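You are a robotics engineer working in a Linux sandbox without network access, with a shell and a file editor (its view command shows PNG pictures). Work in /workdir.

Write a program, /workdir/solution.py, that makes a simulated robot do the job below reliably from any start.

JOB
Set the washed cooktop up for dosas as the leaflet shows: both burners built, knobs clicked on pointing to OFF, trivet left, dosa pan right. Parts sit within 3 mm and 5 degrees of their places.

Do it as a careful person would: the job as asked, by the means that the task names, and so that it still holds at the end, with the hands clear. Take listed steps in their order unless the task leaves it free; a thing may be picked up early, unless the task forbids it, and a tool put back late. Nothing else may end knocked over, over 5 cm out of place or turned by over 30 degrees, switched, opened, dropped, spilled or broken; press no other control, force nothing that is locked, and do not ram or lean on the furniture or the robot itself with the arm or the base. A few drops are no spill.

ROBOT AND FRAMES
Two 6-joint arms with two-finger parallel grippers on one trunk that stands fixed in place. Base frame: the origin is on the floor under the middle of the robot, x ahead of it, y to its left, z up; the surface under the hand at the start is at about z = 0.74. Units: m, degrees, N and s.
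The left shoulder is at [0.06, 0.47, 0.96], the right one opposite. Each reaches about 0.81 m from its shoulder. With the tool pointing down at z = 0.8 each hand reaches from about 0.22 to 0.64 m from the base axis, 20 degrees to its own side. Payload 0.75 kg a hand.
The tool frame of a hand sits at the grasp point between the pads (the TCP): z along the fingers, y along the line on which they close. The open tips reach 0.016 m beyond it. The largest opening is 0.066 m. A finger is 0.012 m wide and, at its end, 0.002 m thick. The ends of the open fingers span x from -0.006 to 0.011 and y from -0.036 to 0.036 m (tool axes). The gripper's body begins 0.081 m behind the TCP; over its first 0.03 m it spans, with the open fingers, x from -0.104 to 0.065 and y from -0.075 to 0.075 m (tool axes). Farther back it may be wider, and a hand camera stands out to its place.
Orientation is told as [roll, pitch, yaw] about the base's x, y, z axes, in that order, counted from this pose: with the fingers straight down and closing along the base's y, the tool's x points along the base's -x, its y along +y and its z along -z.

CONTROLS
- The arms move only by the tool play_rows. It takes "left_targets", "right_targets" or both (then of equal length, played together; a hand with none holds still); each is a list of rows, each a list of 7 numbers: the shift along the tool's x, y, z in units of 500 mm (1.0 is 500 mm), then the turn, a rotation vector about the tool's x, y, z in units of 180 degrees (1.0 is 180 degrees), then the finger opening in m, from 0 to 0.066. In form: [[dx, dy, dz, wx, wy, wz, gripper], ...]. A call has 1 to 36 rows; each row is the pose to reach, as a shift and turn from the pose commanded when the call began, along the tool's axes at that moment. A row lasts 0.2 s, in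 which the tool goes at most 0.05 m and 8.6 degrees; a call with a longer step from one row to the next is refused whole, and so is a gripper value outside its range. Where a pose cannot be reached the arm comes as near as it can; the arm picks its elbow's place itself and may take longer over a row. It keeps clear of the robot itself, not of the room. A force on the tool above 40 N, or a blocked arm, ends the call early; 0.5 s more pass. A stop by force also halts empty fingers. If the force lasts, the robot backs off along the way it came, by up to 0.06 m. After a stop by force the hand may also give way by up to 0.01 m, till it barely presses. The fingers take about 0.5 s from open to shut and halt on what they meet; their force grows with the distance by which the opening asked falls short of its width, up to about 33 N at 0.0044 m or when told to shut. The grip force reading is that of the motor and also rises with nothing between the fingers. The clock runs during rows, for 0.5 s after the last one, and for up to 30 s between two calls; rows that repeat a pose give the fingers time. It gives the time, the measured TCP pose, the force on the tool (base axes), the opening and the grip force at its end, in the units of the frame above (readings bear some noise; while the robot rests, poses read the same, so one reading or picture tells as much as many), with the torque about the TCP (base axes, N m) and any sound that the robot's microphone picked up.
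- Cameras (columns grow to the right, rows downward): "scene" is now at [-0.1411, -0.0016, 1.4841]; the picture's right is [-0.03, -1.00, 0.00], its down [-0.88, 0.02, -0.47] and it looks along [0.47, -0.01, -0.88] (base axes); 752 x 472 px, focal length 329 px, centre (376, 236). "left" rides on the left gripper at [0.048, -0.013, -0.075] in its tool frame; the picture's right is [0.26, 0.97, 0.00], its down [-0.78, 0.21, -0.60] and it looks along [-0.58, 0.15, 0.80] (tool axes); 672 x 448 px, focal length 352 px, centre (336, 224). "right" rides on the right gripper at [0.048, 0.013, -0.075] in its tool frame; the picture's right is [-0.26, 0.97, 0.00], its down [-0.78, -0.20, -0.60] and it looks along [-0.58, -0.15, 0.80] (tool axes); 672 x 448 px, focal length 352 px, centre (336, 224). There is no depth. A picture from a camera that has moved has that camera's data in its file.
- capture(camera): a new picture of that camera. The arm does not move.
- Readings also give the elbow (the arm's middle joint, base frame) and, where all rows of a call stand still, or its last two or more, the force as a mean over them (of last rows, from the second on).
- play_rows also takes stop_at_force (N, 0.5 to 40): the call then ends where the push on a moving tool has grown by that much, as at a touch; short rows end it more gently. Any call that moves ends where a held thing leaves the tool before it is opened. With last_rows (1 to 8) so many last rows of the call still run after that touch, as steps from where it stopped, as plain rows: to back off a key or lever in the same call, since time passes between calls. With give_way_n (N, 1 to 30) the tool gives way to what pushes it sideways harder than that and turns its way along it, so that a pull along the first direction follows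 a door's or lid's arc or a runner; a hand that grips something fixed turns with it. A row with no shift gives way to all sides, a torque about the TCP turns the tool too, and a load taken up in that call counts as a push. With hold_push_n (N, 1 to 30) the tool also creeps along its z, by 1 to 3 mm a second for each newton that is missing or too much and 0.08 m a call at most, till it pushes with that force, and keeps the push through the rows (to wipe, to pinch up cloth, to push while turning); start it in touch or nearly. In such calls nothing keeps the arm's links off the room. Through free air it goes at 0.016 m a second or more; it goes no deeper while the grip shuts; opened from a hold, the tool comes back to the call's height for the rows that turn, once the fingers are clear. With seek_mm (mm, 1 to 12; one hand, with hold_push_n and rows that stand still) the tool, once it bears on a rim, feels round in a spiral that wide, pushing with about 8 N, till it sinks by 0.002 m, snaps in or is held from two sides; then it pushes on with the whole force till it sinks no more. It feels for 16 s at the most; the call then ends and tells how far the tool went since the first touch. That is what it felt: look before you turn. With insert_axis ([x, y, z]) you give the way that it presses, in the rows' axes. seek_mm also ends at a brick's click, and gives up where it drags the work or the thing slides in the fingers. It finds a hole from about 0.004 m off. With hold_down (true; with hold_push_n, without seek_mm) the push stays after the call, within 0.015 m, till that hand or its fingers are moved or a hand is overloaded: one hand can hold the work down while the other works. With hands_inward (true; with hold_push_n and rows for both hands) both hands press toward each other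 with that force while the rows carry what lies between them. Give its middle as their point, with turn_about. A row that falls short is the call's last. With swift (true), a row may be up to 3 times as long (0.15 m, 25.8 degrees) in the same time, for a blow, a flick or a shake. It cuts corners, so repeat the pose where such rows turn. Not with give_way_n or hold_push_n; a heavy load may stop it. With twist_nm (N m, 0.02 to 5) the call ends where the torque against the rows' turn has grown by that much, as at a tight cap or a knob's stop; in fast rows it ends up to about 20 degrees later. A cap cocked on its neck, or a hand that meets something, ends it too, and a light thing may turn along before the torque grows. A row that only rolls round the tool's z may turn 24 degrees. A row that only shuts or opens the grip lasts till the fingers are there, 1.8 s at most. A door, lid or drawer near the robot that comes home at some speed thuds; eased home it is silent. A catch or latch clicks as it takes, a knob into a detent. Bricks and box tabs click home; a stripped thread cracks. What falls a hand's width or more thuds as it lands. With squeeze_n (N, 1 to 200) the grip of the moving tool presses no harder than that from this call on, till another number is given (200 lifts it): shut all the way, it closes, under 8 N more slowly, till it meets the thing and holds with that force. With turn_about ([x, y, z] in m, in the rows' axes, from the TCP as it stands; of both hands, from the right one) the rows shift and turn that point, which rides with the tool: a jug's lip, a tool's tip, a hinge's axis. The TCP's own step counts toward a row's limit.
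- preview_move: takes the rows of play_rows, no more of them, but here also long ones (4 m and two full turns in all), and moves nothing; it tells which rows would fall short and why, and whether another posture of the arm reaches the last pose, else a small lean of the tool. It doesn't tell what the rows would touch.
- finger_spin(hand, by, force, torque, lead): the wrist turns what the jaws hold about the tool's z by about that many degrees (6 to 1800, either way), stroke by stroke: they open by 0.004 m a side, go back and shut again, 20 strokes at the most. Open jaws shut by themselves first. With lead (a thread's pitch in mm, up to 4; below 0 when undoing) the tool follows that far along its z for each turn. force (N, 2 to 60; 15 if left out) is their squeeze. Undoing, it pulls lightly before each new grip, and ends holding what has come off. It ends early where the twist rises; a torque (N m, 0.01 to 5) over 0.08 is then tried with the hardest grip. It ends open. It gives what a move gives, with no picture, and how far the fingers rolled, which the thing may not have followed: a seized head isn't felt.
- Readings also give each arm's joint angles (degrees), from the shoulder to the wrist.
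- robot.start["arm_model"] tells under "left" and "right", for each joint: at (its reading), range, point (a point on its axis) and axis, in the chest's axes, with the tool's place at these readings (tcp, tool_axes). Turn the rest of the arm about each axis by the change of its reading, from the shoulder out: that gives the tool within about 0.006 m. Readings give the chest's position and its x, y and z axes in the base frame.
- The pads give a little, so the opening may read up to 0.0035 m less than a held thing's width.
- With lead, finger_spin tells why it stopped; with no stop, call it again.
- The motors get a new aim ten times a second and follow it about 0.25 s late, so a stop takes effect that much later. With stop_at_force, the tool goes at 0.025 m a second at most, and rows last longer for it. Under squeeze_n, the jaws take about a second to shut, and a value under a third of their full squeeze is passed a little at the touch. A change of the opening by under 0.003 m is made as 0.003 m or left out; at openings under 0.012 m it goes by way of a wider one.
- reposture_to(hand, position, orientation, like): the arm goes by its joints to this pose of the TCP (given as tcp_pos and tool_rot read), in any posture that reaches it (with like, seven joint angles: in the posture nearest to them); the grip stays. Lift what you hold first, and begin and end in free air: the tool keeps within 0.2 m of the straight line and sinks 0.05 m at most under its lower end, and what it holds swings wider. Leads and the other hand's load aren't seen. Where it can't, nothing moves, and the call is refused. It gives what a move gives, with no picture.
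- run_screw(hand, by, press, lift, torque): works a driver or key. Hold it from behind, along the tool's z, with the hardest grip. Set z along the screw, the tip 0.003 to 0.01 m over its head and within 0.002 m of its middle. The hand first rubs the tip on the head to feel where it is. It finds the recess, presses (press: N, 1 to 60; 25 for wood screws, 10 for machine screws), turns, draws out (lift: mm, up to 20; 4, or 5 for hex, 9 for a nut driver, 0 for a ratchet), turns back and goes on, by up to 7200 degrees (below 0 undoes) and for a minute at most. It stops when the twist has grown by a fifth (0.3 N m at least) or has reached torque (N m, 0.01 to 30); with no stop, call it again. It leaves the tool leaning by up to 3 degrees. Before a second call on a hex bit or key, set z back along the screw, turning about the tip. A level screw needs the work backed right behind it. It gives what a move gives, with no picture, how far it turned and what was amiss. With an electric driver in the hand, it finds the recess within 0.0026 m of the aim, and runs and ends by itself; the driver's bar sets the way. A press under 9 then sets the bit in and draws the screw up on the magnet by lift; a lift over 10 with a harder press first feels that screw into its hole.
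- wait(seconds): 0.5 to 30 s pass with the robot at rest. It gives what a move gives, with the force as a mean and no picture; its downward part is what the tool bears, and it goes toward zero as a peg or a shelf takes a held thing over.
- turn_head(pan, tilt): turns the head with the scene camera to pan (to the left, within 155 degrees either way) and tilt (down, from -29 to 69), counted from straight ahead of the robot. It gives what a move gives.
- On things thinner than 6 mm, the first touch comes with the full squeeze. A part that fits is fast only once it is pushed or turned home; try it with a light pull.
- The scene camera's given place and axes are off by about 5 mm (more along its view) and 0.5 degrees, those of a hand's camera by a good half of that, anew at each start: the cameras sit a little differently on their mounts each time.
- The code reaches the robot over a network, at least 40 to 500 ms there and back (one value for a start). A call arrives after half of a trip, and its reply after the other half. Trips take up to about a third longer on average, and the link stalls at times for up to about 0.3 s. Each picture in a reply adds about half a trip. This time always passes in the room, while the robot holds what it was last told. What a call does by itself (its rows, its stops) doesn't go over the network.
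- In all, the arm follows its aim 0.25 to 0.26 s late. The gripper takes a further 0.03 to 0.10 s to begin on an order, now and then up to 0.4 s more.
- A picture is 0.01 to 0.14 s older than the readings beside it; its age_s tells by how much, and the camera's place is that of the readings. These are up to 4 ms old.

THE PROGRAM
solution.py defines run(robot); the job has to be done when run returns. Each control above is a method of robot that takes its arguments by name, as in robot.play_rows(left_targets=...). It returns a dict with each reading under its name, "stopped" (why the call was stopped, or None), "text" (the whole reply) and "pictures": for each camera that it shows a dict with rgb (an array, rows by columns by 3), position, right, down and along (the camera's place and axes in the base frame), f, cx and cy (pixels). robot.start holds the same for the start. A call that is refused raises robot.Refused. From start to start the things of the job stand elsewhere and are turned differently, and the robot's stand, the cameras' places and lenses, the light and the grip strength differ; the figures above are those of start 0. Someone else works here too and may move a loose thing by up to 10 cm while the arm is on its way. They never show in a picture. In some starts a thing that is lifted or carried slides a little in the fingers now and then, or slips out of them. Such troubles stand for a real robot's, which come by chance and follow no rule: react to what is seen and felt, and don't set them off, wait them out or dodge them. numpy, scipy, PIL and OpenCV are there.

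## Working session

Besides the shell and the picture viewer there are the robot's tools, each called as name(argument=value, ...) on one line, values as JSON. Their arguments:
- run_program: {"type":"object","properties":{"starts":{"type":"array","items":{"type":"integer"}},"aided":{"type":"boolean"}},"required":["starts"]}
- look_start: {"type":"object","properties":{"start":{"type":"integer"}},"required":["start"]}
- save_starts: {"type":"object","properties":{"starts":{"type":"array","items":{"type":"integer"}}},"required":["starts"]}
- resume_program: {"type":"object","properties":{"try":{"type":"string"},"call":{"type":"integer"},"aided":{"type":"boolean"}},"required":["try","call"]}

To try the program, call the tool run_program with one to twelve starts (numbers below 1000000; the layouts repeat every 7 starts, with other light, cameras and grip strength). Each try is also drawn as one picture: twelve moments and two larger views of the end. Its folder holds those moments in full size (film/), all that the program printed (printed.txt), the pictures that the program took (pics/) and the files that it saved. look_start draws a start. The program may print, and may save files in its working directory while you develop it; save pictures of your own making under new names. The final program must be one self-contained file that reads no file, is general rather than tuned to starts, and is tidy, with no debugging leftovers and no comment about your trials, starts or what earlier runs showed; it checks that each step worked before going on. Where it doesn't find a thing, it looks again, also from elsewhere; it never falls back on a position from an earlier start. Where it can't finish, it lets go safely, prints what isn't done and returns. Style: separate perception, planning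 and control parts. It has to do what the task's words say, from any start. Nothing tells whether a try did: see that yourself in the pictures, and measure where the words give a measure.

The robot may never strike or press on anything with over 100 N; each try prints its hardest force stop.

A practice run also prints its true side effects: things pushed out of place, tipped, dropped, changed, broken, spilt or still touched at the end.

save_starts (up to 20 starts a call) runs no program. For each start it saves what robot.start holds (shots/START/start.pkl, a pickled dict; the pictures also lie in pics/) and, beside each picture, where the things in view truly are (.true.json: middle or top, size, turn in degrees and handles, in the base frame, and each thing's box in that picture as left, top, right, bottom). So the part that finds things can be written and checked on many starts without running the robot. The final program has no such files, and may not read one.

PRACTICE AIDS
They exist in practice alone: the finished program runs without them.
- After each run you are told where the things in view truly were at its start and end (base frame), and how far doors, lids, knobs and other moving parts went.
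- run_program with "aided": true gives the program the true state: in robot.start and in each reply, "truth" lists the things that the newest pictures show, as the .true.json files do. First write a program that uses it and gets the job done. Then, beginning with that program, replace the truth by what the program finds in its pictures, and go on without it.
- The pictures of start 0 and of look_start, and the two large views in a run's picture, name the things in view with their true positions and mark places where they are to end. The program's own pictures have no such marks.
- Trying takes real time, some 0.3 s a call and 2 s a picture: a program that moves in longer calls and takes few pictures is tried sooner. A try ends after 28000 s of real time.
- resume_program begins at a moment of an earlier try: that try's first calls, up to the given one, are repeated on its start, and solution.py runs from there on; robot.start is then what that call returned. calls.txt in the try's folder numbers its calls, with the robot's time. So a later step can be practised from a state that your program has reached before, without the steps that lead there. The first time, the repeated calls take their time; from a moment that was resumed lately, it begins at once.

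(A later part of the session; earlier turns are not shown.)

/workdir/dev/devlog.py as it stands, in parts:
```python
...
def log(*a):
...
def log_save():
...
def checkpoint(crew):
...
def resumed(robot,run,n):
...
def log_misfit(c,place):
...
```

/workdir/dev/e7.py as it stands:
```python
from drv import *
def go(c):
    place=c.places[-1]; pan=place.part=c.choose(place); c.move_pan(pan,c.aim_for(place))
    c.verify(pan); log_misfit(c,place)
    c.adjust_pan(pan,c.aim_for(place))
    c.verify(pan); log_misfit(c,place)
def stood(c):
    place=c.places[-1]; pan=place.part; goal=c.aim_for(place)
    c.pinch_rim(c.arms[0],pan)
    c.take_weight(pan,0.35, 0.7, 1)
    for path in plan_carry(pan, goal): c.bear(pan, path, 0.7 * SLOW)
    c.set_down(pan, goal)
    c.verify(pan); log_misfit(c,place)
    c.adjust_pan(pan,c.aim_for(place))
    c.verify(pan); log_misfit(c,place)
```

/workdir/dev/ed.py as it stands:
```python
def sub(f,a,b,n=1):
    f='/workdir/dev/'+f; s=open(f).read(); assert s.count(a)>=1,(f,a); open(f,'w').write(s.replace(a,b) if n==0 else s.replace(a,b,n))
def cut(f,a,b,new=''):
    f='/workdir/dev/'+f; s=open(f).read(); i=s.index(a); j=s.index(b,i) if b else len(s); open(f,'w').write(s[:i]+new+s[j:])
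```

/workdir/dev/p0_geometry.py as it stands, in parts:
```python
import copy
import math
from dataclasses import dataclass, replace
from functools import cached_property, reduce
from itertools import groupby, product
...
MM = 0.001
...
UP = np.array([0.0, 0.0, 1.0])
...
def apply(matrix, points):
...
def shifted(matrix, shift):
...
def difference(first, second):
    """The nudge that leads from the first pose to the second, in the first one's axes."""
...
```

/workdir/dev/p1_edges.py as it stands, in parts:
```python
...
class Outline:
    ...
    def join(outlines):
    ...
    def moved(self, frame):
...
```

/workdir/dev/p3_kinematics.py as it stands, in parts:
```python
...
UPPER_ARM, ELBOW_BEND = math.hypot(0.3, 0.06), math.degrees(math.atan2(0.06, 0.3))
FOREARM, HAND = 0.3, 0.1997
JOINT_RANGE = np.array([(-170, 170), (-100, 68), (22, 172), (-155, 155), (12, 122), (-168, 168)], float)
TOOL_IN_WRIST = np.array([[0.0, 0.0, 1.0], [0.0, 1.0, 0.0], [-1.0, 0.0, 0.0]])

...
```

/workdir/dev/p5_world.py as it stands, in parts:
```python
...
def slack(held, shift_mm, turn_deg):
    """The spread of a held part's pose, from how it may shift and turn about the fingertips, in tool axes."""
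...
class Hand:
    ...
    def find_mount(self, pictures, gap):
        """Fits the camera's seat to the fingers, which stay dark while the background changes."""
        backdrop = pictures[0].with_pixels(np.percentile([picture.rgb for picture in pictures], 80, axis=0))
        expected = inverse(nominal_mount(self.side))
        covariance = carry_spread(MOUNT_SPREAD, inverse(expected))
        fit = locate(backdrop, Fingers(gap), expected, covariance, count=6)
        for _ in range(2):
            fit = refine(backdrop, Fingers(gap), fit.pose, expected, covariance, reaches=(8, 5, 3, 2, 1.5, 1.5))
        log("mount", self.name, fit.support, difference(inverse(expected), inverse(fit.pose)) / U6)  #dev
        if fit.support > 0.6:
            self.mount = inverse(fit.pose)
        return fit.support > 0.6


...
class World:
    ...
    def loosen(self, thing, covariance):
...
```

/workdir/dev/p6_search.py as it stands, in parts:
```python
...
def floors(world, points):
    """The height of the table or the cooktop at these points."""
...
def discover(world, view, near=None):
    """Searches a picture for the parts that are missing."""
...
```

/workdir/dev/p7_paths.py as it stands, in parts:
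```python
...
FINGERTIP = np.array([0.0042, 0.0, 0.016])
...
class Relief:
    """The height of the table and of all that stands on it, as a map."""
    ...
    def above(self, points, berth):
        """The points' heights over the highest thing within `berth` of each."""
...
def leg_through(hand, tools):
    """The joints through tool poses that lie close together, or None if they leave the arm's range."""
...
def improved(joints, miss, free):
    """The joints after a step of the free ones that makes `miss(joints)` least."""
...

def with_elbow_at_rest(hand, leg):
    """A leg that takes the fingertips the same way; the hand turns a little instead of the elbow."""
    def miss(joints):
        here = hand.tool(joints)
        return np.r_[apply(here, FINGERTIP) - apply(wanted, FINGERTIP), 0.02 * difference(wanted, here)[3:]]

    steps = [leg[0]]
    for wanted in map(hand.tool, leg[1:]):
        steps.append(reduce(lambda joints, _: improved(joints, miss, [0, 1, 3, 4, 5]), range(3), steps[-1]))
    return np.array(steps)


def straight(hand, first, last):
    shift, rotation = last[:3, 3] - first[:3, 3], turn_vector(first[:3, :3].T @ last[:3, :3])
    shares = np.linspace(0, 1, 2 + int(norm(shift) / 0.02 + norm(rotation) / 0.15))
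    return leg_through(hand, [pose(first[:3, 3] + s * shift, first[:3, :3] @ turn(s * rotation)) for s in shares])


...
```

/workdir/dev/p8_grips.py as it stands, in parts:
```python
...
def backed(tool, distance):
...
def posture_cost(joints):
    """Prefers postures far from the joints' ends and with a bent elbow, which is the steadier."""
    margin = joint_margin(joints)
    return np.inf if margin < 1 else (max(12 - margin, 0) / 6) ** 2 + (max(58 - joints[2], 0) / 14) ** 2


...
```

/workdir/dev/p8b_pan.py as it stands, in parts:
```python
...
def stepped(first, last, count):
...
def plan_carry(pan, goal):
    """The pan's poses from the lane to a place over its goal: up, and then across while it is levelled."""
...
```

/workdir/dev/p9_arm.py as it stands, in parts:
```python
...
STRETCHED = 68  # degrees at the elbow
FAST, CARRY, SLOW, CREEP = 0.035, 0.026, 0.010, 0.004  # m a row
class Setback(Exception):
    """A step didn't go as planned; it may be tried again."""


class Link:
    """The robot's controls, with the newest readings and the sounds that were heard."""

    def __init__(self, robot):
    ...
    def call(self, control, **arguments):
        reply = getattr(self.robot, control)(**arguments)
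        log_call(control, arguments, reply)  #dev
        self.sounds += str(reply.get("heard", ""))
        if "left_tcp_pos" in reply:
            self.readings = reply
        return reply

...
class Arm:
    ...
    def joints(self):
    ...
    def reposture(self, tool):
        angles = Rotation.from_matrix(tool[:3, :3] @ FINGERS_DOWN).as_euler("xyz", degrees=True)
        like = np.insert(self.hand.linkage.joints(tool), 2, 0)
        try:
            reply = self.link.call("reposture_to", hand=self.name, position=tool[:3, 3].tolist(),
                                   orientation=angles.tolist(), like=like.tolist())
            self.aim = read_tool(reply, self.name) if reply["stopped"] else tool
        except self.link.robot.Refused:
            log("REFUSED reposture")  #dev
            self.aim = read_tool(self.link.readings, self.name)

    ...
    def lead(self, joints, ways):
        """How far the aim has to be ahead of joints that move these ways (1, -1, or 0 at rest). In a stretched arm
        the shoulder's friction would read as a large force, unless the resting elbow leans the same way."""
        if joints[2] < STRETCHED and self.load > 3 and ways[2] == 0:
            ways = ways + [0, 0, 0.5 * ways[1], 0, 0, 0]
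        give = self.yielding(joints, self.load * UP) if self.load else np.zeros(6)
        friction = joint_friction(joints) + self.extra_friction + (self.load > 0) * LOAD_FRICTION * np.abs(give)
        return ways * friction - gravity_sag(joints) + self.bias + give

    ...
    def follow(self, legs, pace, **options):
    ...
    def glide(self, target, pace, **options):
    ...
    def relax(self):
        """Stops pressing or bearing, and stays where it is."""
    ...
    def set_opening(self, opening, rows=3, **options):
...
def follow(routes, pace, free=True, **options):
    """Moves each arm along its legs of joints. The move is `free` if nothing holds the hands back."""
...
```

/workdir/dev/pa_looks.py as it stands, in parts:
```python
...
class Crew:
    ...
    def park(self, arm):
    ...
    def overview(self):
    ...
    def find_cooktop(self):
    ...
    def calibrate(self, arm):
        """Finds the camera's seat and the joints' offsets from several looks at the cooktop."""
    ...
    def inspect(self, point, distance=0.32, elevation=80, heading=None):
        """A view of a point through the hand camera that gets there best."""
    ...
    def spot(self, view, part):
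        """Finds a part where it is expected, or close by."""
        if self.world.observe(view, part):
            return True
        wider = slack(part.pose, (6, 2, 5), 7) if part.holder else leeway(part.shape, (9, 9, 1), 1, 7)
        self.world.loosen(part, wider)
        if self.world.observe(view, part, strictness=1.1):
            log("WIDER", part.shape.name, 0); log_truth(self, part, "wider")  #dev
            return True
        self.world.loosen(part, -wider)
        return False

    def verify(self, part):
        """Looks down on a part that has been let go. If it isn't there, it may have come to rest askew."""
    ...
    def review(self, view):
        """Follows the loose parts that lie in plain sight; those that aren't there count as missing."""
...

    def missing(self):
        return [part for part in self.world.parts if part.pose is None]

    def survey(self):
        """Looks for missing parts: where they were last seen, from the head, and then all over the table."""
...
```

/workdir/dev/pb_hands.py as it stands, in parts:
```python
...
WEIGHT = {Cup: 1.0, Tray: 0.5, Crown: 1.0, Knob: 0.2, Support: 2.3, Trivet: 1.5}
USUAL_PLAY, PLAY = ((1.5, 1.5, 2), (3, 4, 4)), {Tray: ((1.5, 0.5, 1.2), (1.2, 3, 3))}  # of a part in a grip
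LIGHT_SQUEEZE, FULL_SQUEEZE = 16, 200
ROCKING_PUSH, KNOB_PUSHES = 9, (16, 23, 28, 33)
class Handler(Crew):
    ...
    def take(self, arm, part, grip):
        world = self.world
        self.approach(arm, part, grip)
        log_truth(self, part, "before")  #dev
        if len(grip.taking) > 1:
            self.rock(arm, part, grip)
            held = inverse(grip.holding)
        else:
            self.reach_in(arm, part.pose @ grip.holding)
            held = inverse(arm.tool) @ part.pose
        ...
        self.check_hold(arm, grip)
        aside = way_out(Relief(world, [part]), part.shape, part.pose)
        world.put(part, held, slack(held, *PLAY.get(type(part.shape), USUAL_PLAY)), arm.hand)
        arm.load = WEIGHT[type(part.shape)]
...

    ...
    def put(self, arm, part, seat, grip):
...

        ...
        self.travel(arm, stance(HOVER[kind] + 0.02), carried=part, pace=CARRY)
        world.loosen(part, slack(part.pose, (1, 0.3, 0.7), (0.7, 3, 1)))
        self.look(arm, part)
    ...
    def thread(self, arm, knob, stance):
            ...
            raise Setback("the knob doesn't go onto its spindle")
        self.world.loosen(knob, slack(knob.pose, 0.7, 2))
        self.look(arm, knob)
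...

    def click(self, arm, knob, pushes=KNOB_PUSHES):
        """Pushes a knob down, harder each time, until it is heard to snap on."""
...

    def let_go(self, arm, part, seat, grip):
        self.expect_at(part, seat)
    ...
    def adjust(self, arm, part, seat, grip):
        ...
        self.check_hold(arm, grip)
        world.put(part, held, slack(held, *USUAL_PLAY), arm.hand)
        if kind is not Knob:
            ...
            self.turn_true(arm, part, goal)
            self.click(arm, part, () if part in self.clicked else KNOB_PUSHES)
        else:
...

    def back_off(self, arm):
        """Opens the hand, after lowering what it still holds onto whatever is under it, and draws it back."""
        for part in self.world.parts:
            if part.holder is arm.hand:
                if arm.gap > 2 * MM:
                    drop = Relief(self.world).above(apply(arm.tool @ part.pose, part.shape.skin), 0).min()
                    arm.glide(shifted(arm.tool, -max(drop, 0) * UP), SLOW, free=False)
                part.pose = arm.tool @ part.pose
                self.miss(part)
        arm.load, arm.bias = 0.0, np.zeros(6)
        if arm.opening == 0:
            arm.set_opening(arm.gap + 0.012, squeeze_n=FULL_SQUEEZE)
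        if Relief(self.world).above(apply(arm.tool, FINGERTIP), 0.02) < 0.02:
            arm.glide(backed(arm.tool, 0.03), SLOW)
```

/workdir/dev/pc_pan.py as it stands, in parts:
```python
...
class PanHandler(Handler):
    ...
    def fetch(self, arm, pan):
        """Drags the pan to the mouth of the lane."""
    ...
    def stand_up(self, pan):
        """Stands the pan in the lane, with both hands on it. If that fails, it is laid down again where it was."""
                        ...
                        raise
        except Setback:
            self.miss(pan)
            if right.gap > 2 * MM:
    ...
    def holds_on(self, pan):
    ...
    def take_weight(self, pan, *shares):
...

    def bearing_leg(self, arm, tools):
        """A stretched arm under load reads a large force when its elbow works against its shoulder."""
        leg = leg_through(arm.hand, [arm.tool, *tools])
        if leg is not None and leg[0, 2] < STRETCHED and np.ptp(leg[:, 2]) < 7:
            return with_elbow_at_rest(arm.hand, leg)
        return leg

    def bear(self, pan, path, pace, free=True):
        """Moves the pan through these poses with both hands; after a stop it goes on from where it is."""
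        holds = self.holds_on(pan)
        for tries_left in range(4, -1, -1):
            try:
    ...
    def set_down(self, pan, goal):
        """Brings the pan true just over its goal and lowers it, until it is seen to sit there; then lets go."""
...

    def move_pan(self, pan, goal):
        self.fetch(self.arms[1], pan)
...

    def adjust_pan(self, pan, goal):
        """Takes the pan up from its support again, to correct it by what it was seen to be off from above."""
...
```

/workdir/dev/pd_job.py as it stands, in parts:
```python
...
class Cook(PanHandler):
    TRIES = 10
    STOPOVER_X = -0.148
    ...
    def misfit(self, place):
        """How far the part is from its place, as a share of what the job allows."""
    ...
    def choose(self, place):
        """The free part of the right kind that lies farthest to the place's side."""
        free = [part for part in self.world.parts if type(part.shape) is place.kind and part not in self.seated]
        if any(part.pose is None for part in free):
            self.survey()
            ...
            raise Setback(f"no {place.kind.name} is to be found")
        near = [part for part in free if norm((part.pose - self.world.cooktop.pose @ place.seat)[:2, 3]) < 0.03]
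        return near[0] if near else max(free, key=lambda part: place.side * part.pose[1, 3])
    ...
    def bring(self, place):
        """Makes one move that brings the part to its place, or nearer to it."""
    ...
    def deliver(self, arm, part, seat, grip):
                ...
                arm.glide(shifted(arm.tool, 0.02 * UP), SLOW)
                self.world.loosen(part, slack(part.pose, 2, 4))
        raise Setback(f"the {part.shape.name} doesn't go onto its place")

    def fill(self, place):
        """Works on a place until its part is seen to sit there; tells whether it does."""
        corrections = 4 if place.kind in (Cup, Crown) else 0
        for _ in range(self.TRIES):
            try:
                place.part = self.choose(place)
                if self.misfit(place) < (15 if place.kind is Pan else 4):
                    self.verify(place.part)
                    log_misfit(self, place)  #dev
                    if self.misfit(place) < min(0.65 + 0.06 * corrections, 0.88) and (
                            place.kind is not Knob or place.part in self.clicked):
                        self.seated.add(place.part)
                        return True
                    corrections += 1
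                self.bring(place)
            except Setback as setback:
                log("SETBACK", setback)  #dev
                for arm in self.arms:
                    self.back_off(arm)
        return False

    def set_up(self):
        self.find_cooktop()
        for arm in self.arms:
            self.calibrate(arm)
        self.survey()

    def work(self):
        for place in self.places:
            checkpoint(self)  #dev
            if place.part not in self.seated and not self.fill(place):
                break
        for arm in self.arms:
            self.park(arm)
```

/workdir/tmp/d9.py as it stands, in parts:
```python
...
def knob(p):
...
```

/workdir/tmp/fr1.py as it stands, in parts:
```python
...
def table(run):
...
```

```bash
cd /workdir/dev; python3 - <<'E'
from ed import *
# stretched arm
cut('p7_paths.py','def with_elbow_at_rest','def straight','''def with_joint_at_rest(hand, leg, resting):
    """A leg that takes the fingertips the same way; the hand turns a little instead of that joint."""
    def miss(joints):
        here = hand.tool(joints)
        return np.r_[apply(here, FINGERTIP) - apply(wanted, FINGERTIP), 0.02 * difference(wanted, here)[3:]]

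    steps, free = [leg[0]], np.delete(range(6), resting)
    for wanted in map(hand.tool, leg[1:]):
        steps.append(reduce(lambda joints, _: improved(joints, miss, free), range(3), steps[-1]))
    return np.array(steps)


''')
sub('p3_kinematics.py','FOREARM, HAND = 0.3, 0.1997\n','FOREARM, HAND = 0.3, 0.1997\nSHOULDER, ELBOW = 1, 2\n')
cut('pc_pan.py','    def bearing_leg','    def bear(','''    def bearing_leg(self, arm, tools):
        """A stretched arm under load reads a large force when its elbow works against its shoulder, and the
        shoulder is too weak to lift. So it makes a short move up with the elbow, and down with the shoulder."""
        leg = leg_through(arm.hand, [arm.tool, *tools])
        if leg is not None and leg[0, ELBOW] < STRETCHED and np.ptp(leg[:, ELBOW]) < 7:
            sparing_elbow = with_joint_at_rest(arm.hand, leg, ELBOW)
            sinks = sparing_elbow[-1, SHOULDER] > leg[0, SHOULDER]
            return sparing_elbow if sinks else with_joint_at_rest(arm.hand, leg, SHOULDER)
        return leg

''')
cut('p9_arm.py','        """How far the aim has to be ahead','        give = ','''        """How far the aim has to be ahead of joints that move these ways (1, -1, or 0 at rest). In a stretched arm
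        the friction of shoulder or elbow would read as a large force, unless the other leans the same way."""
        if joints[ELBOW] < STRETCHED and self.load > 3:
            ways = np.where(ways == 0, 0.5 * np.r_[0, ways[ELBOW], ways[SHOULDER], 0, 0, 0], ways)
''')
sub('p8_grips.py','max(58 - joints[2], 0)','max(58 - joints[ELBOW], 0)')
# refusals become setbacks
sub('p9_arm.py','''        reply = getattr(self.robot, control)(**arguments)
''','''        try:
            reply = getattr(self.robot, control)(**arguments)
        except self.robot.Refused as refusal:
            log("REFUSED", control, refusal)  #dev
            raise Setback(str(refusal)) from refusal
''')
sub('p9_arm.py','''        except self.link.robot.Refused:
            log("REFUSED reposture")  #dev
''','''        except Setback:
''')
sub('p9_arm.py','''    """A step didn't go as planned; it may be tried again."""
''','''    """A step didn't go as planned; it may be tried again."""


class Impasse(Exception):
    """The job can't go on."""
''')
# knob
cut('pb_hands.py','    def click(','    def let_go','''    def click(self, arm, knob, pushes):
        """Pushes a knob down, harder each time, until it is heard to snap on."""
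        def snapped():
            return "snap" in self.link.sounds or "click" in self.link.sounds

        tool = arm.tool
        for push in pushes:
            if not snapped():
                arm.load = -push
                arm.glide(shifted(tool, -MM * UP), CREEP, free=False)
                self.link.call("wait", seconds=0.5)
                log("press", push, (arm.tool - tool)[:3, 3] / MM, self.link.readings[arm.name + "_contact_force"], self.link.sounds)  #dev
        arm.relax()
        if snapped():
            self.clicked.add(knob)

''')
sub('pb_hands.py','self.click(arm, part, () if part in self.clicked else KNOB_PUSHES)','self.click(arm, part, KNOB_PUSHES)')
E
grep -h "press\|  >\|thread\|turn true" ../runs/059_start*/log.txt | cut -c1-170 | head -70
```

```text
[180 487s] thread [0.14 1.21 0.58] 0.00684 [-6.4, 7.1, -1.7]
[180 487s] thread [0.14 1.21 0.58] 0.00684 [-6.4, 7.1, -1.7]
[181 487s] turn true -0.0199 [-0.13, 0.0, -0.05]
[181 487s] thread [-0.09  1.1   0.39] 0.0199 [-6.4, 7.1, -1.7]
[183 490s] press 16 [ 0.31  0.11 -0.16] [-3.3, 4.7, 14.5] 
[184 492s]   > heard: snap
[185 494s] press 23 [ 0.22  0.61 -1.19] [-2.2, 4.0, 19.5] snap
[210 559s] thread [ 3.66  1.61 10.67] -0.0355 [1.0, -0.7, 9.5]
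[211 567s] thread [ 1.05 -0.21 -0.61] 0.0661 [0.5, 1.2, 4.0]
[212 567s] turn true 0.0507 [-0.05, -0.08, 0.01]
[212 567s] thread [-0.12 -0.03  1.14] -0.0497 [0.5, 1.2, 4.0]
[214 571s] press 16 [-0.21 -0.09 -0.1 ] [0.5, 0.0, 5.7] 
[216 574s] press 23 [-1.11 -0.17 -1.21] [3.0, 3.7, 13.0] 
[217 576s]   > heard: snap
[218 577s] press 28 [-1.31  0.44 -2.22] [0.7, 1.8, 15.7] snap
[208 575s] thread [-0.78 -0.57  0.89] -0.265 [2.0, -1.5, 1.2]
[208 575s] thread [-0.78 -0.57  0.89] -0.265 [2.0, -1.5, 1.2]
[209 575s] turn true 0.329 [0.07, 0.04, -0.08]
[209 575s] thread [-0.69 -0.42  1.24] -0.329 [2.0, -1.5, 1.2]
[211 579s] press 16 [ 0.6  -0.2  -1.08] [3.8, -3.3, 16.1] 
[212 581s]   > heard: snap
[213 582s] press 23 [-0.    0.   -2.08] [4.7, -3.6, 20.4] snap
[237 646s] thread [-0.6  -1.03  1.26] -0.0026 [4.7, 5.3, 5.7]
[237 646s] thread [-0.6  -1.03  1.26] -0.0026 [4.7, 5.3, 5.7]
[238 646s] turn true 1.45 [-0.21, 0.12, -0.08]
[239 649s] turn true 0.252 [-0.1, 0.1, -0.13]
[239 649s] thread [-0.54 -1.31  1.87] -0.252 [5.0, 3.3, 3.7]
[241 652s] press 16 [-0.19 -0.1  -0.39] [1.7, 2.0, 12.1] 
[243 656s] press 23 [ 0.41 -0.19 -1.29] [-0.9, -0.3, 16.7] 
[245 659s] press 28 [ 0.32 -0.09 -1.48] [4.0, 3.9, 21.4] 
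[247 663s] press 33 [ 0.32  0.12 -1.98] [5.3, 5.7, 25.7] 
[248 665s]   > heard: snap
[264 705s] turn true 4.46 [0.0, 0.13, 0.01]
[265 709s] turn true 0.559 [-0.02, 0.16, -0.15]
[267 712s] press 16 [ 0.3 -0.1  0.1] [1.2, 1.3, 14.2] 
[269 716s] press 23 [ 0.3  -0.09 -0.01] [5.9, 5.4, 21.7] 
[271 719s] press 28 [ 0.5  -0.09 -0.1 ] [-4.1, -3.1, 25.8] 
[273 722s] press 33 [ 0.3  -0.08 -1.61] [4.1, 3.3, 28.6] 
[290 765s] turn true 4.24 [-0.04, 0.14, 0.04]
[291 769s] turn true 0.844 [0.11, -0.02, -0.39]
[293 772s] press 16 [ 0.2 -0.1 -0.2] [1.3, 2.0, 15.1] 
[295 775s] press 23 [ 0.21 -0.28 -0.2 ] [3.2, 3.7, 21.1] 
[297 779s] press 28 [ 0.21 -0.28 -0.3 ] [-2.1, -0.7, 22.7] 
[299 782s] press 33 [ 0.41 -0.37 -2.91] [3.4, 3.8, 26.5] 
[316 824s] turn true 4.56 [0.1, -0.05, -0.01]
[317 828s] turn true 0.856 [0.14, -0.06, -0.35]
[319 832s] press 16 [ 0.1  -0.19 -0.1 ] [-5.3, -3.5, 13.1] 
[321 835s] press 23 [ 0.3 -0.2 -0.2] [-0.6, -0.8, 21.9] 
[323 838s] press 28 [ 0.31 -0.48 -0.41] [-4.3, -3.5, 24.2] 
[325 842s] press 33 [ 0.61 -0.38 -2.41] [-1.7, -1.9, 27.8] 
[341 882s] turn true 4.84 [-0.09, 0.09, -0.01]
[342 886s] turn true 0.639 [0.08, -0.05, -0.17]
[344 889s] press 16 [ 0.2  -0.19 -0.2 ] [-2.3, -1.9, 13.2] 
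[346 893s] press 23 [ 0.21 -0.19 -0.2 ] [-3.5, -3.0, 18.1] 
[348 896s] press 28 [ 0.31 -0.18 -0.39] [1.0, 0.2, 24.8] 
[350 899s] press 33 [ 0.32 -0.38 -1.29] [0.6, 1.1, 26.8] 
[367 942s] turn true 5.36 [-0.01, 0.16, 0.01]
[368 946s] turn true 0.459 [0.16, -0.14, -0.2]
[370 950s] press 16 [-0.1 -0.2 -0.3] [2.4, 2.9, 15.3] 
[372 953s] press 23 [ 0.01 -0.29 -0.3 ] [3.3, 2.3, 22.2] 
[374 956s] press 28 [ 0.01 -0.39 -0.4 ] [-3.0, -3.2, 23.0] 
[376 959s] press 33 [-0.09 -0.39 -1.01] [-1.9, -2.7, 27.8] 
[392 999s] turn true 6.44 [-0.05, 0.14, 0.04]
[393 1004s] turn true 0.936 [0.02, -0.03, -0.4]
[395 1007s] press 16 [ 0.2  -0.09 -0.2 ] [-3.6, -4.4, 12.7] 
[397 1010s] press 23 [ 0.21 -0.17 -0.3 ] [-3.5, -2.5, 19.0] 
[399 1014s] press 28 [ 0.21 -0.18 -0.4 ] [-5.2, -3.7, 22.0] 
[401 1017s] press 33 [ 0.41 -0.38 -1.19] [-5.9, -3.5, 26.1] 
[417 1057s] turn true 5.07 [0.04, -0.14, 0.0]
[418 1061s] turn true 0.573 [0.0, 0.11, -0.21]
```

```bash
cd /workdir; awk -F'[][ ]' '$2>=222 && $2<=280' runs/059_start4/log.txt | grep -v "short\|settle\|cooktop\|crown\|cup" | cut -c1-200 | head -60
```

```text
[222 606s]   fit right knob  OK sup 0.865 len 121 sur 2.64 [ 0.54  0.6   1.54 -0.41 -0.2   2.8 ] sd [0.18 0.09 0.59 0.23 0.3  0.43]
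[224 610s]   fit right knob  OK sup 0.797 len 139 sur 2.38 [ 0.77  0.38 -1.06 -0.08 -0.11 -0.3 ] sd [0.15 0.06 0.28 0.16 0.24 0.26]
[224 610s] TRUTH before Knob [ 272. -107.  756.] z [740. 772.] yaw -85 tilt 0 | est-true [-0.58  0.09  2.24] dyaw 0.188 lean 0.572
[225 614s] at grip [-0.16 -0.08  1.81  0.02 -0.02 -0.1 ] dz -1.81
[226 616s] gap 12.3 33.1
[226 616s] aside [ 0.  0. 12.]
[228 619s]   fit right knob held OK sup 0.644 len 119 sur 0.636 [ 0.13  0.43 -0.61  1.33 -0.54  1.07] sd [0.13 0.08 0.2  0.18 0.25 0.2 ]
[228 619s] gap 12.3 in hand [ 0.3   0.34  1.2   1.31 -0.57  0.96] [0.5, 0.2, -1.2]
[228 619s] INHAND lifted true [ 3.52 -0.67 18.51] est [ 4.35  0.04 19.16]
[228 619s] TRUTH lifted Knob [ 273. -108.  795.] z [779. 811.] yaw -85 tilt 1 | est-true [-1.21 -0.82  1.62] dyaw 1.49 lean 1.53
[230 626s]   fit right knob held OK sup 0.676 len 105 sur 2.01 [-8.93 -1.04 -6.3  -3.46  9.8   0.24] sd [0.19 0.09 0.32 0.24 0.32 0.29]
[230 626s] WIDER knob 0.596
[230 626s] INHAND wider true [ 3.79 -0.23 19.05] est [-1.81  0.06 25.83]
[230 626s] TRUTH wider Knob [ 469. -134.  890.] z [874. 907.] yaw -1 tilt 1 | est-true [-6.24 -0.28 -4.49] dyaw 1.46 lean 10.4
[230 626s] gap 12.3 in hand [-8.6  -0.73 -5.26 -2.26  9.24  1.33] [-1.0, -0.9, -1.7]
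[232 630s]   fit right knob held OK sup 0.672 len 96 sur 2.29 [ 6.64 -0.42  7.7  -2.95 -6.05  5.67] sd [0.1  0.06 0.22 0.2  0.31 0.28]
[232 630s] WIDER knob 0.549
[232 630s] INHAND wider true [ 4.43  0.07 18.31] est [ 4.24 -0.65 19.16]
[232 630s] TRUTH wider Knob [ 476. -136.  878.] z [857. 898.] yaw -1 tilt 9 | est-true [-0.62  0.84  1.41] dyaw 7.03 lean 6.55
[232 630s] INHAND hover true [ 4.43  0.07 18.31] est [ 4.24 -0.65 19.16]
[232 630s] TRUTH hover Knob [ 476. -136.  878.] z [857. 898.] yaw -1 tilt 9 | est-true [-0.62  0.84  1.41] dyaw 7.03 lean 6.55
[237 646s] thread [-0.6  -1.03  1.26] -0.0026 [4.7, 5.3, 5.7]
[237 646s] thread [-0.6  -1.03  1.26] -0.0026 [4.7, 5.3, 5.7]
[238 646s]   fit right knob held OK sup 0.619 len 98 sur 1.02 [ 0.17 -0.06  0.27  0.76 -0.42 -1.42] sd [0.11 0.06 0.22 0.24 0.61 0.34]
[238 646s] turn true 1.45 [-0.21, 0.12, -0.08]
[239 649s] turn true 0.252 [-0.1, 0.1, -0.13]
[239 649s] thread [-0.54 -1.31  1.87] -0.252 [5.0, 3.3, 3.7]
[241 652s] press 16 [-0.19 -0.1  -0.39] [1.7, 2.0, 12.1] 
[243 656s] press 23 [ 0.41 -0.19 -1.29] [-0.9, -0.3, 16.7] 
[245 659s] press 28 [ 0.32 -0.09 -1.48] [4.0, 3.9, 21.4] 
[247 663s] press 33 [ 0.32  0.12 -1.98] [5.3, 5.7, 25.7] 
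[248 665s]   > heard: snap
[249 665s] INHAND down true [ 3.8   0.02 18.77] est [ 4.35 -0.42 18.88]
[249 665s] TRUTH down Knob [ 469. -135.  853.] z [837. 870.] yaw -5 tilt 2 | est-true [0.01 0.48 2.2 ] dyaw 5.77 lean 0.909
[254 681s]   fit right knob  OK sup 0.866 len 122 sur 2.23 [-0.45  0.31  0.95  0.31  0.35 -4.64] sd [0.14 0.11 0.43 0.31 0.34 0.59]
[254 681s] MISFIT right knob [-0.43  0.3   0.75] lean 0.429 yaw -4.64
[254 681s] TRUTH left Knob [ 469. -135.  853.] z [837. 869.] yaw -5 tilt 0 | est-true [-0.2   1.03  3.42] dyaw 0.608 lean 0.428
[254 681s] ===== right knob right adjust tilt 0 0 w 12 cost 0.327 goal [-165.7 -135.     4. ] -8e-15
[257 692s]   fit right knob  OK sup 0.837 len 120 sur 1.67 [ 1.26 -0.88  1.5  -0.93 -0.74 -0.82] sd [0.23 0.1  0.61 0.28 0.41 0.46]
[257 692s] WIDER knob 0.765
[257 692s] TRUTH wider Knob [ 469. -135.  853.] z [837. 869.] yaw -5 tilt 0 | est-true [0.75 0.45 4.64] dyaw -0.203 lean 0.755
[259 696s]   fit right knob  OK sup 0.76 len 138 sur 1.92 [ 0.42  0.01 -1.1   0.03 -0.01 -0.09] sd [0.18 0.07 0.3  0.16 0.31 0.24]
[261 702s] at grip [-0.16  0.21  1.82 -0.01 -0.05  0.01] dz -1.82
[262 702s]   fit right knob  OK sup 0.627 len 115 sur 1.27 [-0.84  0.19 -2.32 -0.38  0.18 -0.  ] sd [0.17 0.1  0.24 0.2  0.27 0.21]
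[262 702s] TRUTH before Knob [ 469. -135.  853.] z [837. 869.] yaw -5 tilt 0 | est-true [0.27 1.22 1.49] dyaw -0.266 lean 1.07
[264 705s]   fit right knob held OK sup 0.609 len 120 sur 0.554 [-0.33 -0.44  0.63  0.34  0.1   0.17] sd [0.19 0.08 0.22 0.17 0.41 0.21]
[264 705s] gap 12.3 moved in hand [-0.33 -0.43  0.62  0.34  0.1   0.17]
[264 705s] INHAND lifted true [ 3.48 -1.05 20.81] est [ 3.27  0.01 20.18]
[264 705s] TRUTH lifted Knob [ 469. -135.  853.] z [837. 869.] yaw -5 tilt 0 | est-true [-0.04  0.2   2.14] dyaw -0.0929 lean 0.841
[264 705s] turn true 4.46 [0.0, 0.13, 0.01]
[265 709s] turn true 0.559 [-0.02, 0.16, -0.15]
[267 712s] press 16 [ 0.3 -0.1  0.1] [1.2, 1.3, 14.2] 
[269 716s] press 23 [ 0.3  -0.09 -0.01] [5.9, 5.4, 21.7] 
[271 719s] press 28 [ 0.5  -0.09 -0.1 ] [-4.1, -3.1, 25.8] 
[273 722s] press 33 [ 0.3  -0.08 -1.61] [4.1, 3.3, 28.6] 
[275 724s] INHAND down true [ 3.55 -0.69 19.3 ] est [ 3.27  0.01 20.18]
[275 724s] TRUTH down Knob [ 469. -135.  853.] z [837. 869.] yaw -5 tilt 0 | est-true [-0.02  0.52  0.62] dyaw 3.82 lean 0.76
[280 741s]   fit right knob  OK sup 0.849 len 123 sur 1.92 [-0.51  0.28  0.66  0.2   0.21 -4.74] sd [0.15 0.11 0.44 0.3  0.35 0.58]
[280 741s] MISFIT right knob [-0.49  0.27  0.51] lean 0.267 yaw -4.73
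[280 741s] TRUTH left Knob [ 469. -135.  853.] z [837. 869.] yaw -5 tilt 0 | est-true [-0.32  1.55  3.09] dyaw 0.546 lean 0.266
```

```bash
cd /workdir/dev; python3 - <<'E'
from ed import *
sub('pb_hands.py','''USUAL_PLAY, PLAY = ((1.5, 1.5, 2), (3, 4, 4)), {Tray: ((1.5, 0.5, 1.2), (1.2, 3, 3))}  # of a part in a grip
''','''# How far a part shifts and turns in a grip, in mm and degrees about the tool's axes.
PLAY = {Cup: ((1.5, 1.5, 2), (3, 4, 4)), Tray: ((1.5, 0.5, 1.2), (1.2, 3, 3)), Crown: ((1.5, 1.5, 2), (3, 4, 4)),
        Knob: ((1.5, 1, 2), (1.2, 3, 1)), Support: ((1.5, 1.5, 2), (3, 4, 4)), Trivet: ((1.5, 1.5, 1), (1, 1, 1.5))}
''')
sub('pb_hands.py','slack(held, *PLAY.get(type(part.shape), USUAL_PLAY))','slack(held, *PLAY[type(part.shape)])')
sub('pb_hands.py','slack(held, *USUAL_PLAY)','slack(held, *PLAY[kind])')
sub('pb_hands.py','world.loosen(part, slack(part.pose, (1, 0.3, 0.7), (0.7, 3, 1)))','world.loosen(part, slack(part.pose, (1, 0.3, 0.7), (0.5, 0.75 * PLAY[kind][1][1], 0.5)))')
sub('pb_hands.py','self.world.loosen(knob, slack(knob.pose, 0.7, 2))','self.world.loosen(knob, slack(knob.pose, 0.7, (0.7, 2, 0.7)))')
sub('pa_looks.py','slack(part.pose, (6, 2, 5), 7) if part.holder','slack(part.pose, (6, 2, 5), (1.5, 7, 1.5)) if part.holder')
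sub('pd_job.py','self.world.loosen(part, slack(part.pose, 2, 4))','self.world.loosen(part, slack(part.pose, *PLAY[type(part.shape)]))')
cut('pb_hands.py','    def back_off(',None,'''    def back_off(self, arm):
        """Opens the hand, after lowering what it still holds onto whatever is under it, and draws it back."""
        for part in self.world.parts:
            if part.holder is arm.hand:
                if arm.gap > 2 * MM:
                    drop = Relief(self.world).above(apply(arm.tool @ part.pose, part.shape.skin), 0).min()
                    with suppress(Setback):
                        arm.glide(shifted(arm.tool, -max(drop, 0) * UP), SLOW, free=False)
                part.pose = arm.tool @ part.pose
                self.miss(part)
        arm.load, arm.bias = 0.0, np.zeros(6)
        gripped = arm.opening == 0
        if gripped:
            arm.set_opening(arm.gap + 0.014, squeeze_n=FULL_SQUEEZE)
        if gripped or Relief(self.world).above(apply(arm.tool, FINGERTIP), 0.03) < 0.02:
            with suppress(Setback):
                arm.glide(backed(arm.tool, NEAR + 0.005), SLOW)
''')
sub('p0_geometry.py','import math\n','import math\nfrom contextlib import suppress\n')
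cut('pc_pan.py','    def move_pan(',"    def adjust_pan",'''    def abandon(self, pan):
        """Lowers the pan onto whatever is under it, as far as the hands still have it."""
        holds = {arm: hold for arm, hold in self.holds_on(pan).items() if arm.opening == 0 and arm.gap > 2 * MM}
        drop = Relief(self.world, [pan]).above(apply(pan.pose, pan.shape.skin), 0).min()
        with suppress(Setback):
            if holds and drop > 0:
                path = [shifted(pan.pose, -height * UP) for height in stepped(0, drop, 5)]
                follow({arm: [leg_through(arm.hand, [arm.tool] + [step @ hold for step in path])]
                        for arm, hold in holds.items()}, SLOW, free=False)
        self.miss(pan)

    def move_pan(self, pan, goal):
        self.fetch(self.arms[1], pan)
        checkpoint(self)  #dev
        self.stand_up(pan)
        checkpoint(self)  #dev
        try:
            self.take_weight(pan, 0.35, 0.7, 1)
            for path in plan_carry(pan, goal):
                self.bear(pan, path, 0.7 * SLOW)
            checkpoint(self)  #dev
            self.set_down(pan, goal)
        except Setback:
            self.abandon(pan)
            raise

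''')
cut('pd_job.py','    def fill(',None,'''    def fill(self, place):
        """Works on a place until its part is seen to sit there. The longer that takes, the less margin is asked."""
        allowed = 0.88 if place.kind in (Cup, Crown) else 0.65
        for _ in range(self.TRIES):
            try:
                part = place.part = self.choose(place)
                if self.misfit(place) < (15 if place.kind is Pan else 4):
                    self.verify(part)
                    log_misfit(self, place)  #dev
                    if part in self.clicked if place.kind is Knob else self.misfit(place) < allowed:
                        return self.seated.add(part)
                    allowed = min(allowed + 0.06, 0.94)
                self.bring(place)
            except Setback as setback:
                log("SETBACK", setback)  #dev
                self.let_go_of_all()
        raise Impasse(f"the {place.name} doesn't come to sit in its place")

    def let_go_of_all(self):
        for arm in self.arms:
            self.back_off(arm)

    def set_up(self):
        self.find_cooktop()
        for arm in self.arms:
            self.calibrate(arm)
        self.survey()

    def recheck(self, place):
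        """Looks at a part again after the work on the others, and puts it right if it has been moved."""
        with suppress(Setback):
            self.verify(place.part)
            log_misfit(self, place)  #dev
        if place.part.pose is None or self.misfit(place) > 0.94:
            self.seated.discard(place.part)
            self.fill(place)

    def work(self):
        for place in self.places:
            checkpoint(self)  #dev
            if place.part not in self.seated:
                self.fill(place)
        self.recheck(next(place for place in self.places if place.kind is Trivet))

    def clear_hands(self):
        self.let_go_of_all()
        for arm in self.arms:
            with suppress(Setback):
                self.park(arm)

    def left_undone(self):
        return [place.name for place in self.places if place.part not in self.seated or self.misfit(place) > 1]


def run(robot):
    cook = Cook(robot)
    try:
        cook.set_up()
        cook.work()
    except (Setback, Impasse) as trouble:
        print("Stopped:", trouble)
    finally:
        if cook.world.cooktop.pose is not None:
            cook.clear_hands()
    undone = cook.left_undone()
    print("Not in place: " + ", ".join(undone) if undone else "The cooktop is set up for dosas.")
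''')
cut('pd_job.py','''        if any(part.pose is None for part in free):''','''        near = [''','''        for _ in range(2):
            if any(part.pose is None for part in free):
                self.survey(free)
        free = [part for part in free if part.pose is not None]
        if not free:
            raise Impasse(f"no {place.kind.name} is to be found")
''')
sub('pd_job.py','TRIES = 10','TRIES = 12')
E
grep -n "def survey" -A22 pa_looks.py
```

```text
142:    def survey(self):
143-        """Looks for missing parts: where they were last seen, from the head, and then all over the table."""
144-        for part, point in list(self.last_seen.items()):
145-            for heading in (None, 90, -90):
146-                if part.pose is None:
147-                    point = np.r_[point[:2], floors(self.world, point[None])]
148-                    discover(self.world, self.inspect(point, elevation=80 if heading is None else 65, heading=heading), point)
149-        self.last_seen.clear()
150-        if self.missing():
151-            discover(self.world, self.overview())
152-        for x, y in self.SURVEY:
153-            if self.missing():
154-                view = self.inspect(np.array([x, y, self.world.table_height]))
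155-                self.review(view)
156-                discover(self.world, view)
```

```bash
cd /workdir/dev; python3 - <<'E'
from ed import *
cut('pa_looks.py','    def missing(self):',None,'''    def survey(self, parts):
        """Looks for those of the parts that are missing: where they were last seen, from the head, and then
        all over the table."""
        world = self.world

        def missing():
            return [part for part in parts if part.pose is None]

        for part, heading in product(missing(), (None, 90, -90)):
            if part.pose is None and part in self.last_seen:
                point = np.r_[self.last_seen[part][:2], floors(world, self.last_seen[part][None])]
                with suppress(Setback):
                    discover(world, self.inspect(point, elevation=65 if heading else 80, heading=heading), point)
        if missing():
            discover(world, self.overview())
        for x, y in self.SURVEY:
            if missing():
                with suppress(Setback):
                    view = self.inspect(np.array([x, y, world.table_height]))
                    self.review(view)
                    discover(world, view)
''')
sub('pd_job.py','''        self.survey()
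''','''        self.survey(self.world.parts)
''')
E
cat > build.py <<'E'
"""Concatenates the dev parts into one file."""
import glob,re,sys,os
HEAD='''"""Sets a washed cooktop up for dosas.

Perception fits outline models of the cooktop and its parts to the pictures, in one filter that also calibrates
the arms and cameras. Planning picks a hand, a grip and a clear path for each part. Control moves the soft arms,
checks every step, and corrects each part until it is seen to sit in its place.
"""
'''
out=[]
for f in sorted(glob.glob('/workdir/dev/p[0-9a-z]*_*.py'),key=lambda f:os.path.basename(f).split('_')[0]):
    lines=[l for l in open(f).read().split('\n') if not l.endswith('#dev')]
    out.append('\n'.join(lines).strip('\n'))
s=HEAD+'\n\n\n'.join(out)+'\n'
open(sys.argv[1] if len(sys.argv)>1 else '/workdir/final.py','w').write(s)
print(len(s.split('\n')),'lines; longest',max(map(len,s.split('\n'))),'; log refs',len(re.findall(r'\blog(_\w+)?\(|U6|checkpoint',s)))
E
cat > drv.py <<'E'
from pd_job import *
import pd_job,devlog,pickle,traceback
def main(robot,resume=None,go=None,draw=True):
    devlog.S.update(f=open('log.txt','w'),keep=True,draw=draw); pickle.dump(robot.start,open('start.pkl','wb'))
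    try:
        if resume: (go or Cook.work)(devlog.resumed(robot,*resume))
        else: pd_job.run(robot)
    except Exception: print(traceback.format_exc()[-300:]); log(traceback.format_exc())
    log_save()
E
python3 build.py; python3 -m pyflakes /workdir/final.py 2>&1 | head; python3 -c "import ast;ast.parse(open('/workdir/final.py').read())"; cd ..; python3 -c "import final"
cat > solution.py <<'E'
import sys; sys.path.insert(0,'/workdir/dev')
from e7 import *
def run(robot): main(robot,('059_start5',445),stood,draw=False)
E
du -sh runs; df -h /workdir | tail -1
```

```text
2658 lines; longest 131 ; log refs 0
python3.13: No module named pyflakes
5.8G	runs
/dev/vda        252G  7.3G   74G   9% /
```

resume_program(try="059_start5", call=445, aided=true)

```text
start 5: the program ran to its end; ended at 1301 s after 91 calls; force stops 0; side effects: none; picture: runs/062_start5/film.png
truly, at the start (base frame, m): burner cup middle [0.348, 0.085, 0.776], turned -108.0 degrees; washed drip tray middle [0.288, 0.23, 0.747], turned -90.0 degrees; brass burner crown middle [0.341, -0.128, 0.748], turned -126.0 degrees; washed pan support middle [0.613, 0.321, 0.755], turned -93.0 degrees; burner cup middle [0.327, -0.003, 0.776], turned -108.0 degrees; washed drip tray middle [0.299, -0.509, 0.747], turned -105.0 degrees; brass burner crown middle [0.226, -0.068, 0.748], turned -88.0 degrees; washed pan support middle [0.345, 0.455, 0.755], turned -40.0 degrees; washed trivet middle [0.281, -0.291, 0.745], turned -87.0 degrees; washed dosa pan middle [0.624, -0.47, 0.753], turned -6.0 degrees; cooktop knob middle [0.219, 0.051, 0.756], turned -21.0 degrees; cooktop knob middle [0.247, -0.145, 0.756], turned 176.0 degrees
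truly, at the end (base frame, m): burner cup middle [0.585, 0.085, 0.8], turned -147.0 degrees; washed drip tray middle [0.584, 0.085, 0.83], turned -60.0 degrees; washed pan support middle [0.584, -0.186, 0.85], turned -45.0 degrees; burner cup middle [0.585, -0.185, 0.8], turned -58.0 degrees; washed drip tray middle [0.585, -0.184, 0.83], turned 63.0 degrees; brass burner crown middle [0.585, 0.085, 0.838], turned 33.0 degrees; washed pan support middle [0.585, 0.084, 0.85], turned 135.0 degrees; washed trivet middle [0.584, 0.085, 0.866], turned -90.0 degrees; washed dosa pan middle [0.584, -0.184, 0.879], turned -65.0 degrees; cooktop knob middle [0.419, 0.085, 0.853], turned -88.0 degrees; cooktop knob middle [0.419, -0.185, 0.853], turned -91.0 degrees; leaflet middle [0.849, -0.05, 0.993], turned -90.0 degrees
```

```bash
cd /workdir; grep -E "borne left|miss|TRUTH (rest|left)|STOP|MISFIT" runs/062_start5/log.txt | cut -c1-170; cat > solution.py <<'E'
import sys; sys.path.insert(0,'/workdir/dev')
from drv import *
def run(robot): main(robot,draw=False)
E
```

```text
[458 1159s]   borne left 4.8 [-3.73 -3.16  2.48] [ 0.52 -0.89 -1.13] [5.0, -6.9, -4.0] [ 58.  23.  67.  42.  64. -68.] [ 0.07  0.02  0.09 -0.22 -0.21 -0.36]
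[461 1172s]   borne left 4.8 [ 4.02  2.56 -3.61] [ 0.38  0.06 -0.59] [8.2, -12.0, -8.0] [ 56.  56.  43. -26.  35. -59.] [ 0.16 -0.07  0.18 -0.55 -0.23 -0.31]
[464 1176s]   borne left 4.4 [ 0.91  1.31 -3.11] [-0.11 -0.13 -0.04] [-0.1, 0.8, -11.0] [ 57.  58.  44. -32.  35. -54.] [ 0.19 -0.07  0.18 -0.51 -0.09 -0.36]
[466 1176s] miss 6 [-0.49  0.94 -1.32 -0.14 -0.91 -0.15]
[467 1179s]   borne left 4.8 [2.02 0.91 4.99] [-1.16 -0.35 -0.29] [-6.0, 10.4, -7.2] [ 57.  58.  44. -32.  35. -53.] [ 0.19 -0.07  0.18 -0.51 -0.09 -0.36]
[469 1179s] miss 0 [ 0.18  1.56  1.8   0.09  0.3  -0.32]
[470 1182s]   borne left 4.8 [1.75 0.97 5.26] [ 0.02  0.32 -0.  ] [-6.0, 10.8, -7.5] [ 58.  58.  44. -33.  35. -52.] [ 0.19 -0.07  0.18 -0.51 -0.09 -0.36]
[472 1182s] miss 0 [ 0.24  1.35  2.19  0.2   0.46 -0.5 ]
[473 1185s]   borne left 5.1 [2.74 0.47 7.15] [-0.5   0.13  0.11] [-4.5, 9.5, -5.9] [ 58.  58.  44. -35.  34. -50.] [ 0.19 -0.07  0.18 -0.51 -0.09 -0.36]
[475 1185s] miss 0 [ 0.7   2.    1.58  0.14  0.45 -0.35]
[475 1185s] miss 0 [ 0.7   2.    1.58  0.14  0.45 -0.35]
[476 1188s]   borne left 5.1 [ 0.65 -0.37 -0.91] [0.3  0.49 0.55] [4.9, -8.8, -10.5] [ 58.  58.  43. -36.  35. -49.] [ 0.2  -0.07  0.13 -0.42  0.03 -0.33]
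[478 1188s] miss 6 [ 0.57  0.53 -0.62  0.82 -0.07 -0.27]
[479 1191s]   borne left 5.1 [0.78 0.79 3.39] [-0.16 -0.07  0.3 ] [-1.0, 5.4, -7.6] [ 58.  58.  44. -35.  35. -50.] [ 0.2  -0.07  0.13 -0.42  0.03 -0.33]
[481 1191s] miss 0 [-0.26  0.85  1.59  0.13  0.21 -0.03]
[482 1194s]   borne left 5.1 [1.46 0.04 4.75] [-0.39 -0.    0.26] [7.8, -15.7, -6.3] [ 58.  58.  44. -36.  34. -49.] [ 0.2  -0.07  0.13 -0.42  0.03 -0.33]
[484 1194s] miss 0 [ 0.65  0.76  0.96  0.1   0.35 -0.25]
[484 1194s] miss 0 [ 0.65  0.76  0.96  0.1   0.35 -0.25]
[487 1198s] TRUTH rest Pan [ 587. -185.  879.] z [866. 892.] yaw -66 tilt 0 | est-true [-1.67 -1.68  2.39] dyaw 0.553 lean 0.392
[493 1221s] MISFIT right dosa pan [1.3  2.05 0.02] lean 0.46 yaw -0.796
[493 1221s] TRUTH left Pan [ 587. -185.  879.] z [866. 892.] yaw -66 tilt 0 | est-true [ 0.26 -2.17  1.63] dyaw -0.0212 lean 0.492
[510 1259s]   borne left 5.8 [-1.21 -0.54 -1.98] [ 0.78  0.57 -0.01] [-2.4, 4.7, -8.7] [ 57.  55.  50. -37.  27. -45.] [-0.    0.11 -0.14 -0.14  0.07  0.29]
[513 1262s]   borne left 5.4 [-0.35  0.64 -2.99] [-0.14 -0.34 -0.28] [3.1, -5.9, -8.3] [ 57.  55.  50. -34.  28. -47.] [-0.    0.11 -0.33 -0.08  0.23  0.02]
[515 1262s] miss 6 [-1.35  0.43 -1.69 -0.07 -1.05  0.22]
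[516 1265s]   borne left 5.4 [ 1.68  1.63 -0.74] [-0.58 -0.57 -0.2 ] [4.8, -9.5, -8.5] [ 57.  55.  49. -32.  28. -50.] [ 0.04  0.11 -0.36 -0.11  0.25  0.02]
[518 1265s] miss 6 [-0.03  1.24 -0.02 -0.23 -0.37 -0.44]
[519 1268s]   borne left 5.4 [1.25 1.39 0.6 ] [-0.57  0.02  0.25] [4.2, -5.3, -8.7] [ 57.  55.  50. -34.  28. -48.] [ 0.06  0.11 -0.36  0.    0.24 -0.01]
[521 1268s] miss 6 [-0.19  1.44  1.33  0.47 -0.31 -0.35]
[522 1270s]   borne left 5.8 [-0.24  0.53 -1.78] [-0.29 -0.41  0.04] [6.6, -13.2, -10.3] [ 57.  55.  50. -33.  28. -48.] [ 0.07  0.11 -0.36  0.    0.28  0.05]
[524 1270s] miss 6 [-0.44  0.05 -1.33 -0.16 -0.45 -0.11]
[525 1274s]   borne left 5.4 [-0.52  0.28  1.76] [-0.14 -0.09 -0.12] [-4.4, 7.4, -9.0] [ 57.  55.  50. -34.  28. -48.] [ 0.07  0.11 -0.36  0.    0.28  0.05]
[527 1274s] miss 0 [-0.25 -0.41  0.72  0.17 -0.07 -0.02]
[527 1274s] miss 0 [-0.25 -0.41  0.72  0.17 -0.07 -0.02]
[530 1278s] TRUTH rest Pan [ 584. -184.  879.] z [866. 892.] yaw -65 tilt 0 | est-true [ 0.19 -2.18  1.12] dyaw -0.139 lean 0.0729
[536 1300s] MISFIT right dosa pan [-1.03 -0.32 -0.09] lean 0.442 yaw 0.167
[536 1300s] TRUTH left Pan [ 584. -184.  879.] z [866. 892.] yaw -65 tilt 0 | est-true [ 0.03 -2.07  1.46] dyaw -0.0675 lean 0.474
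```

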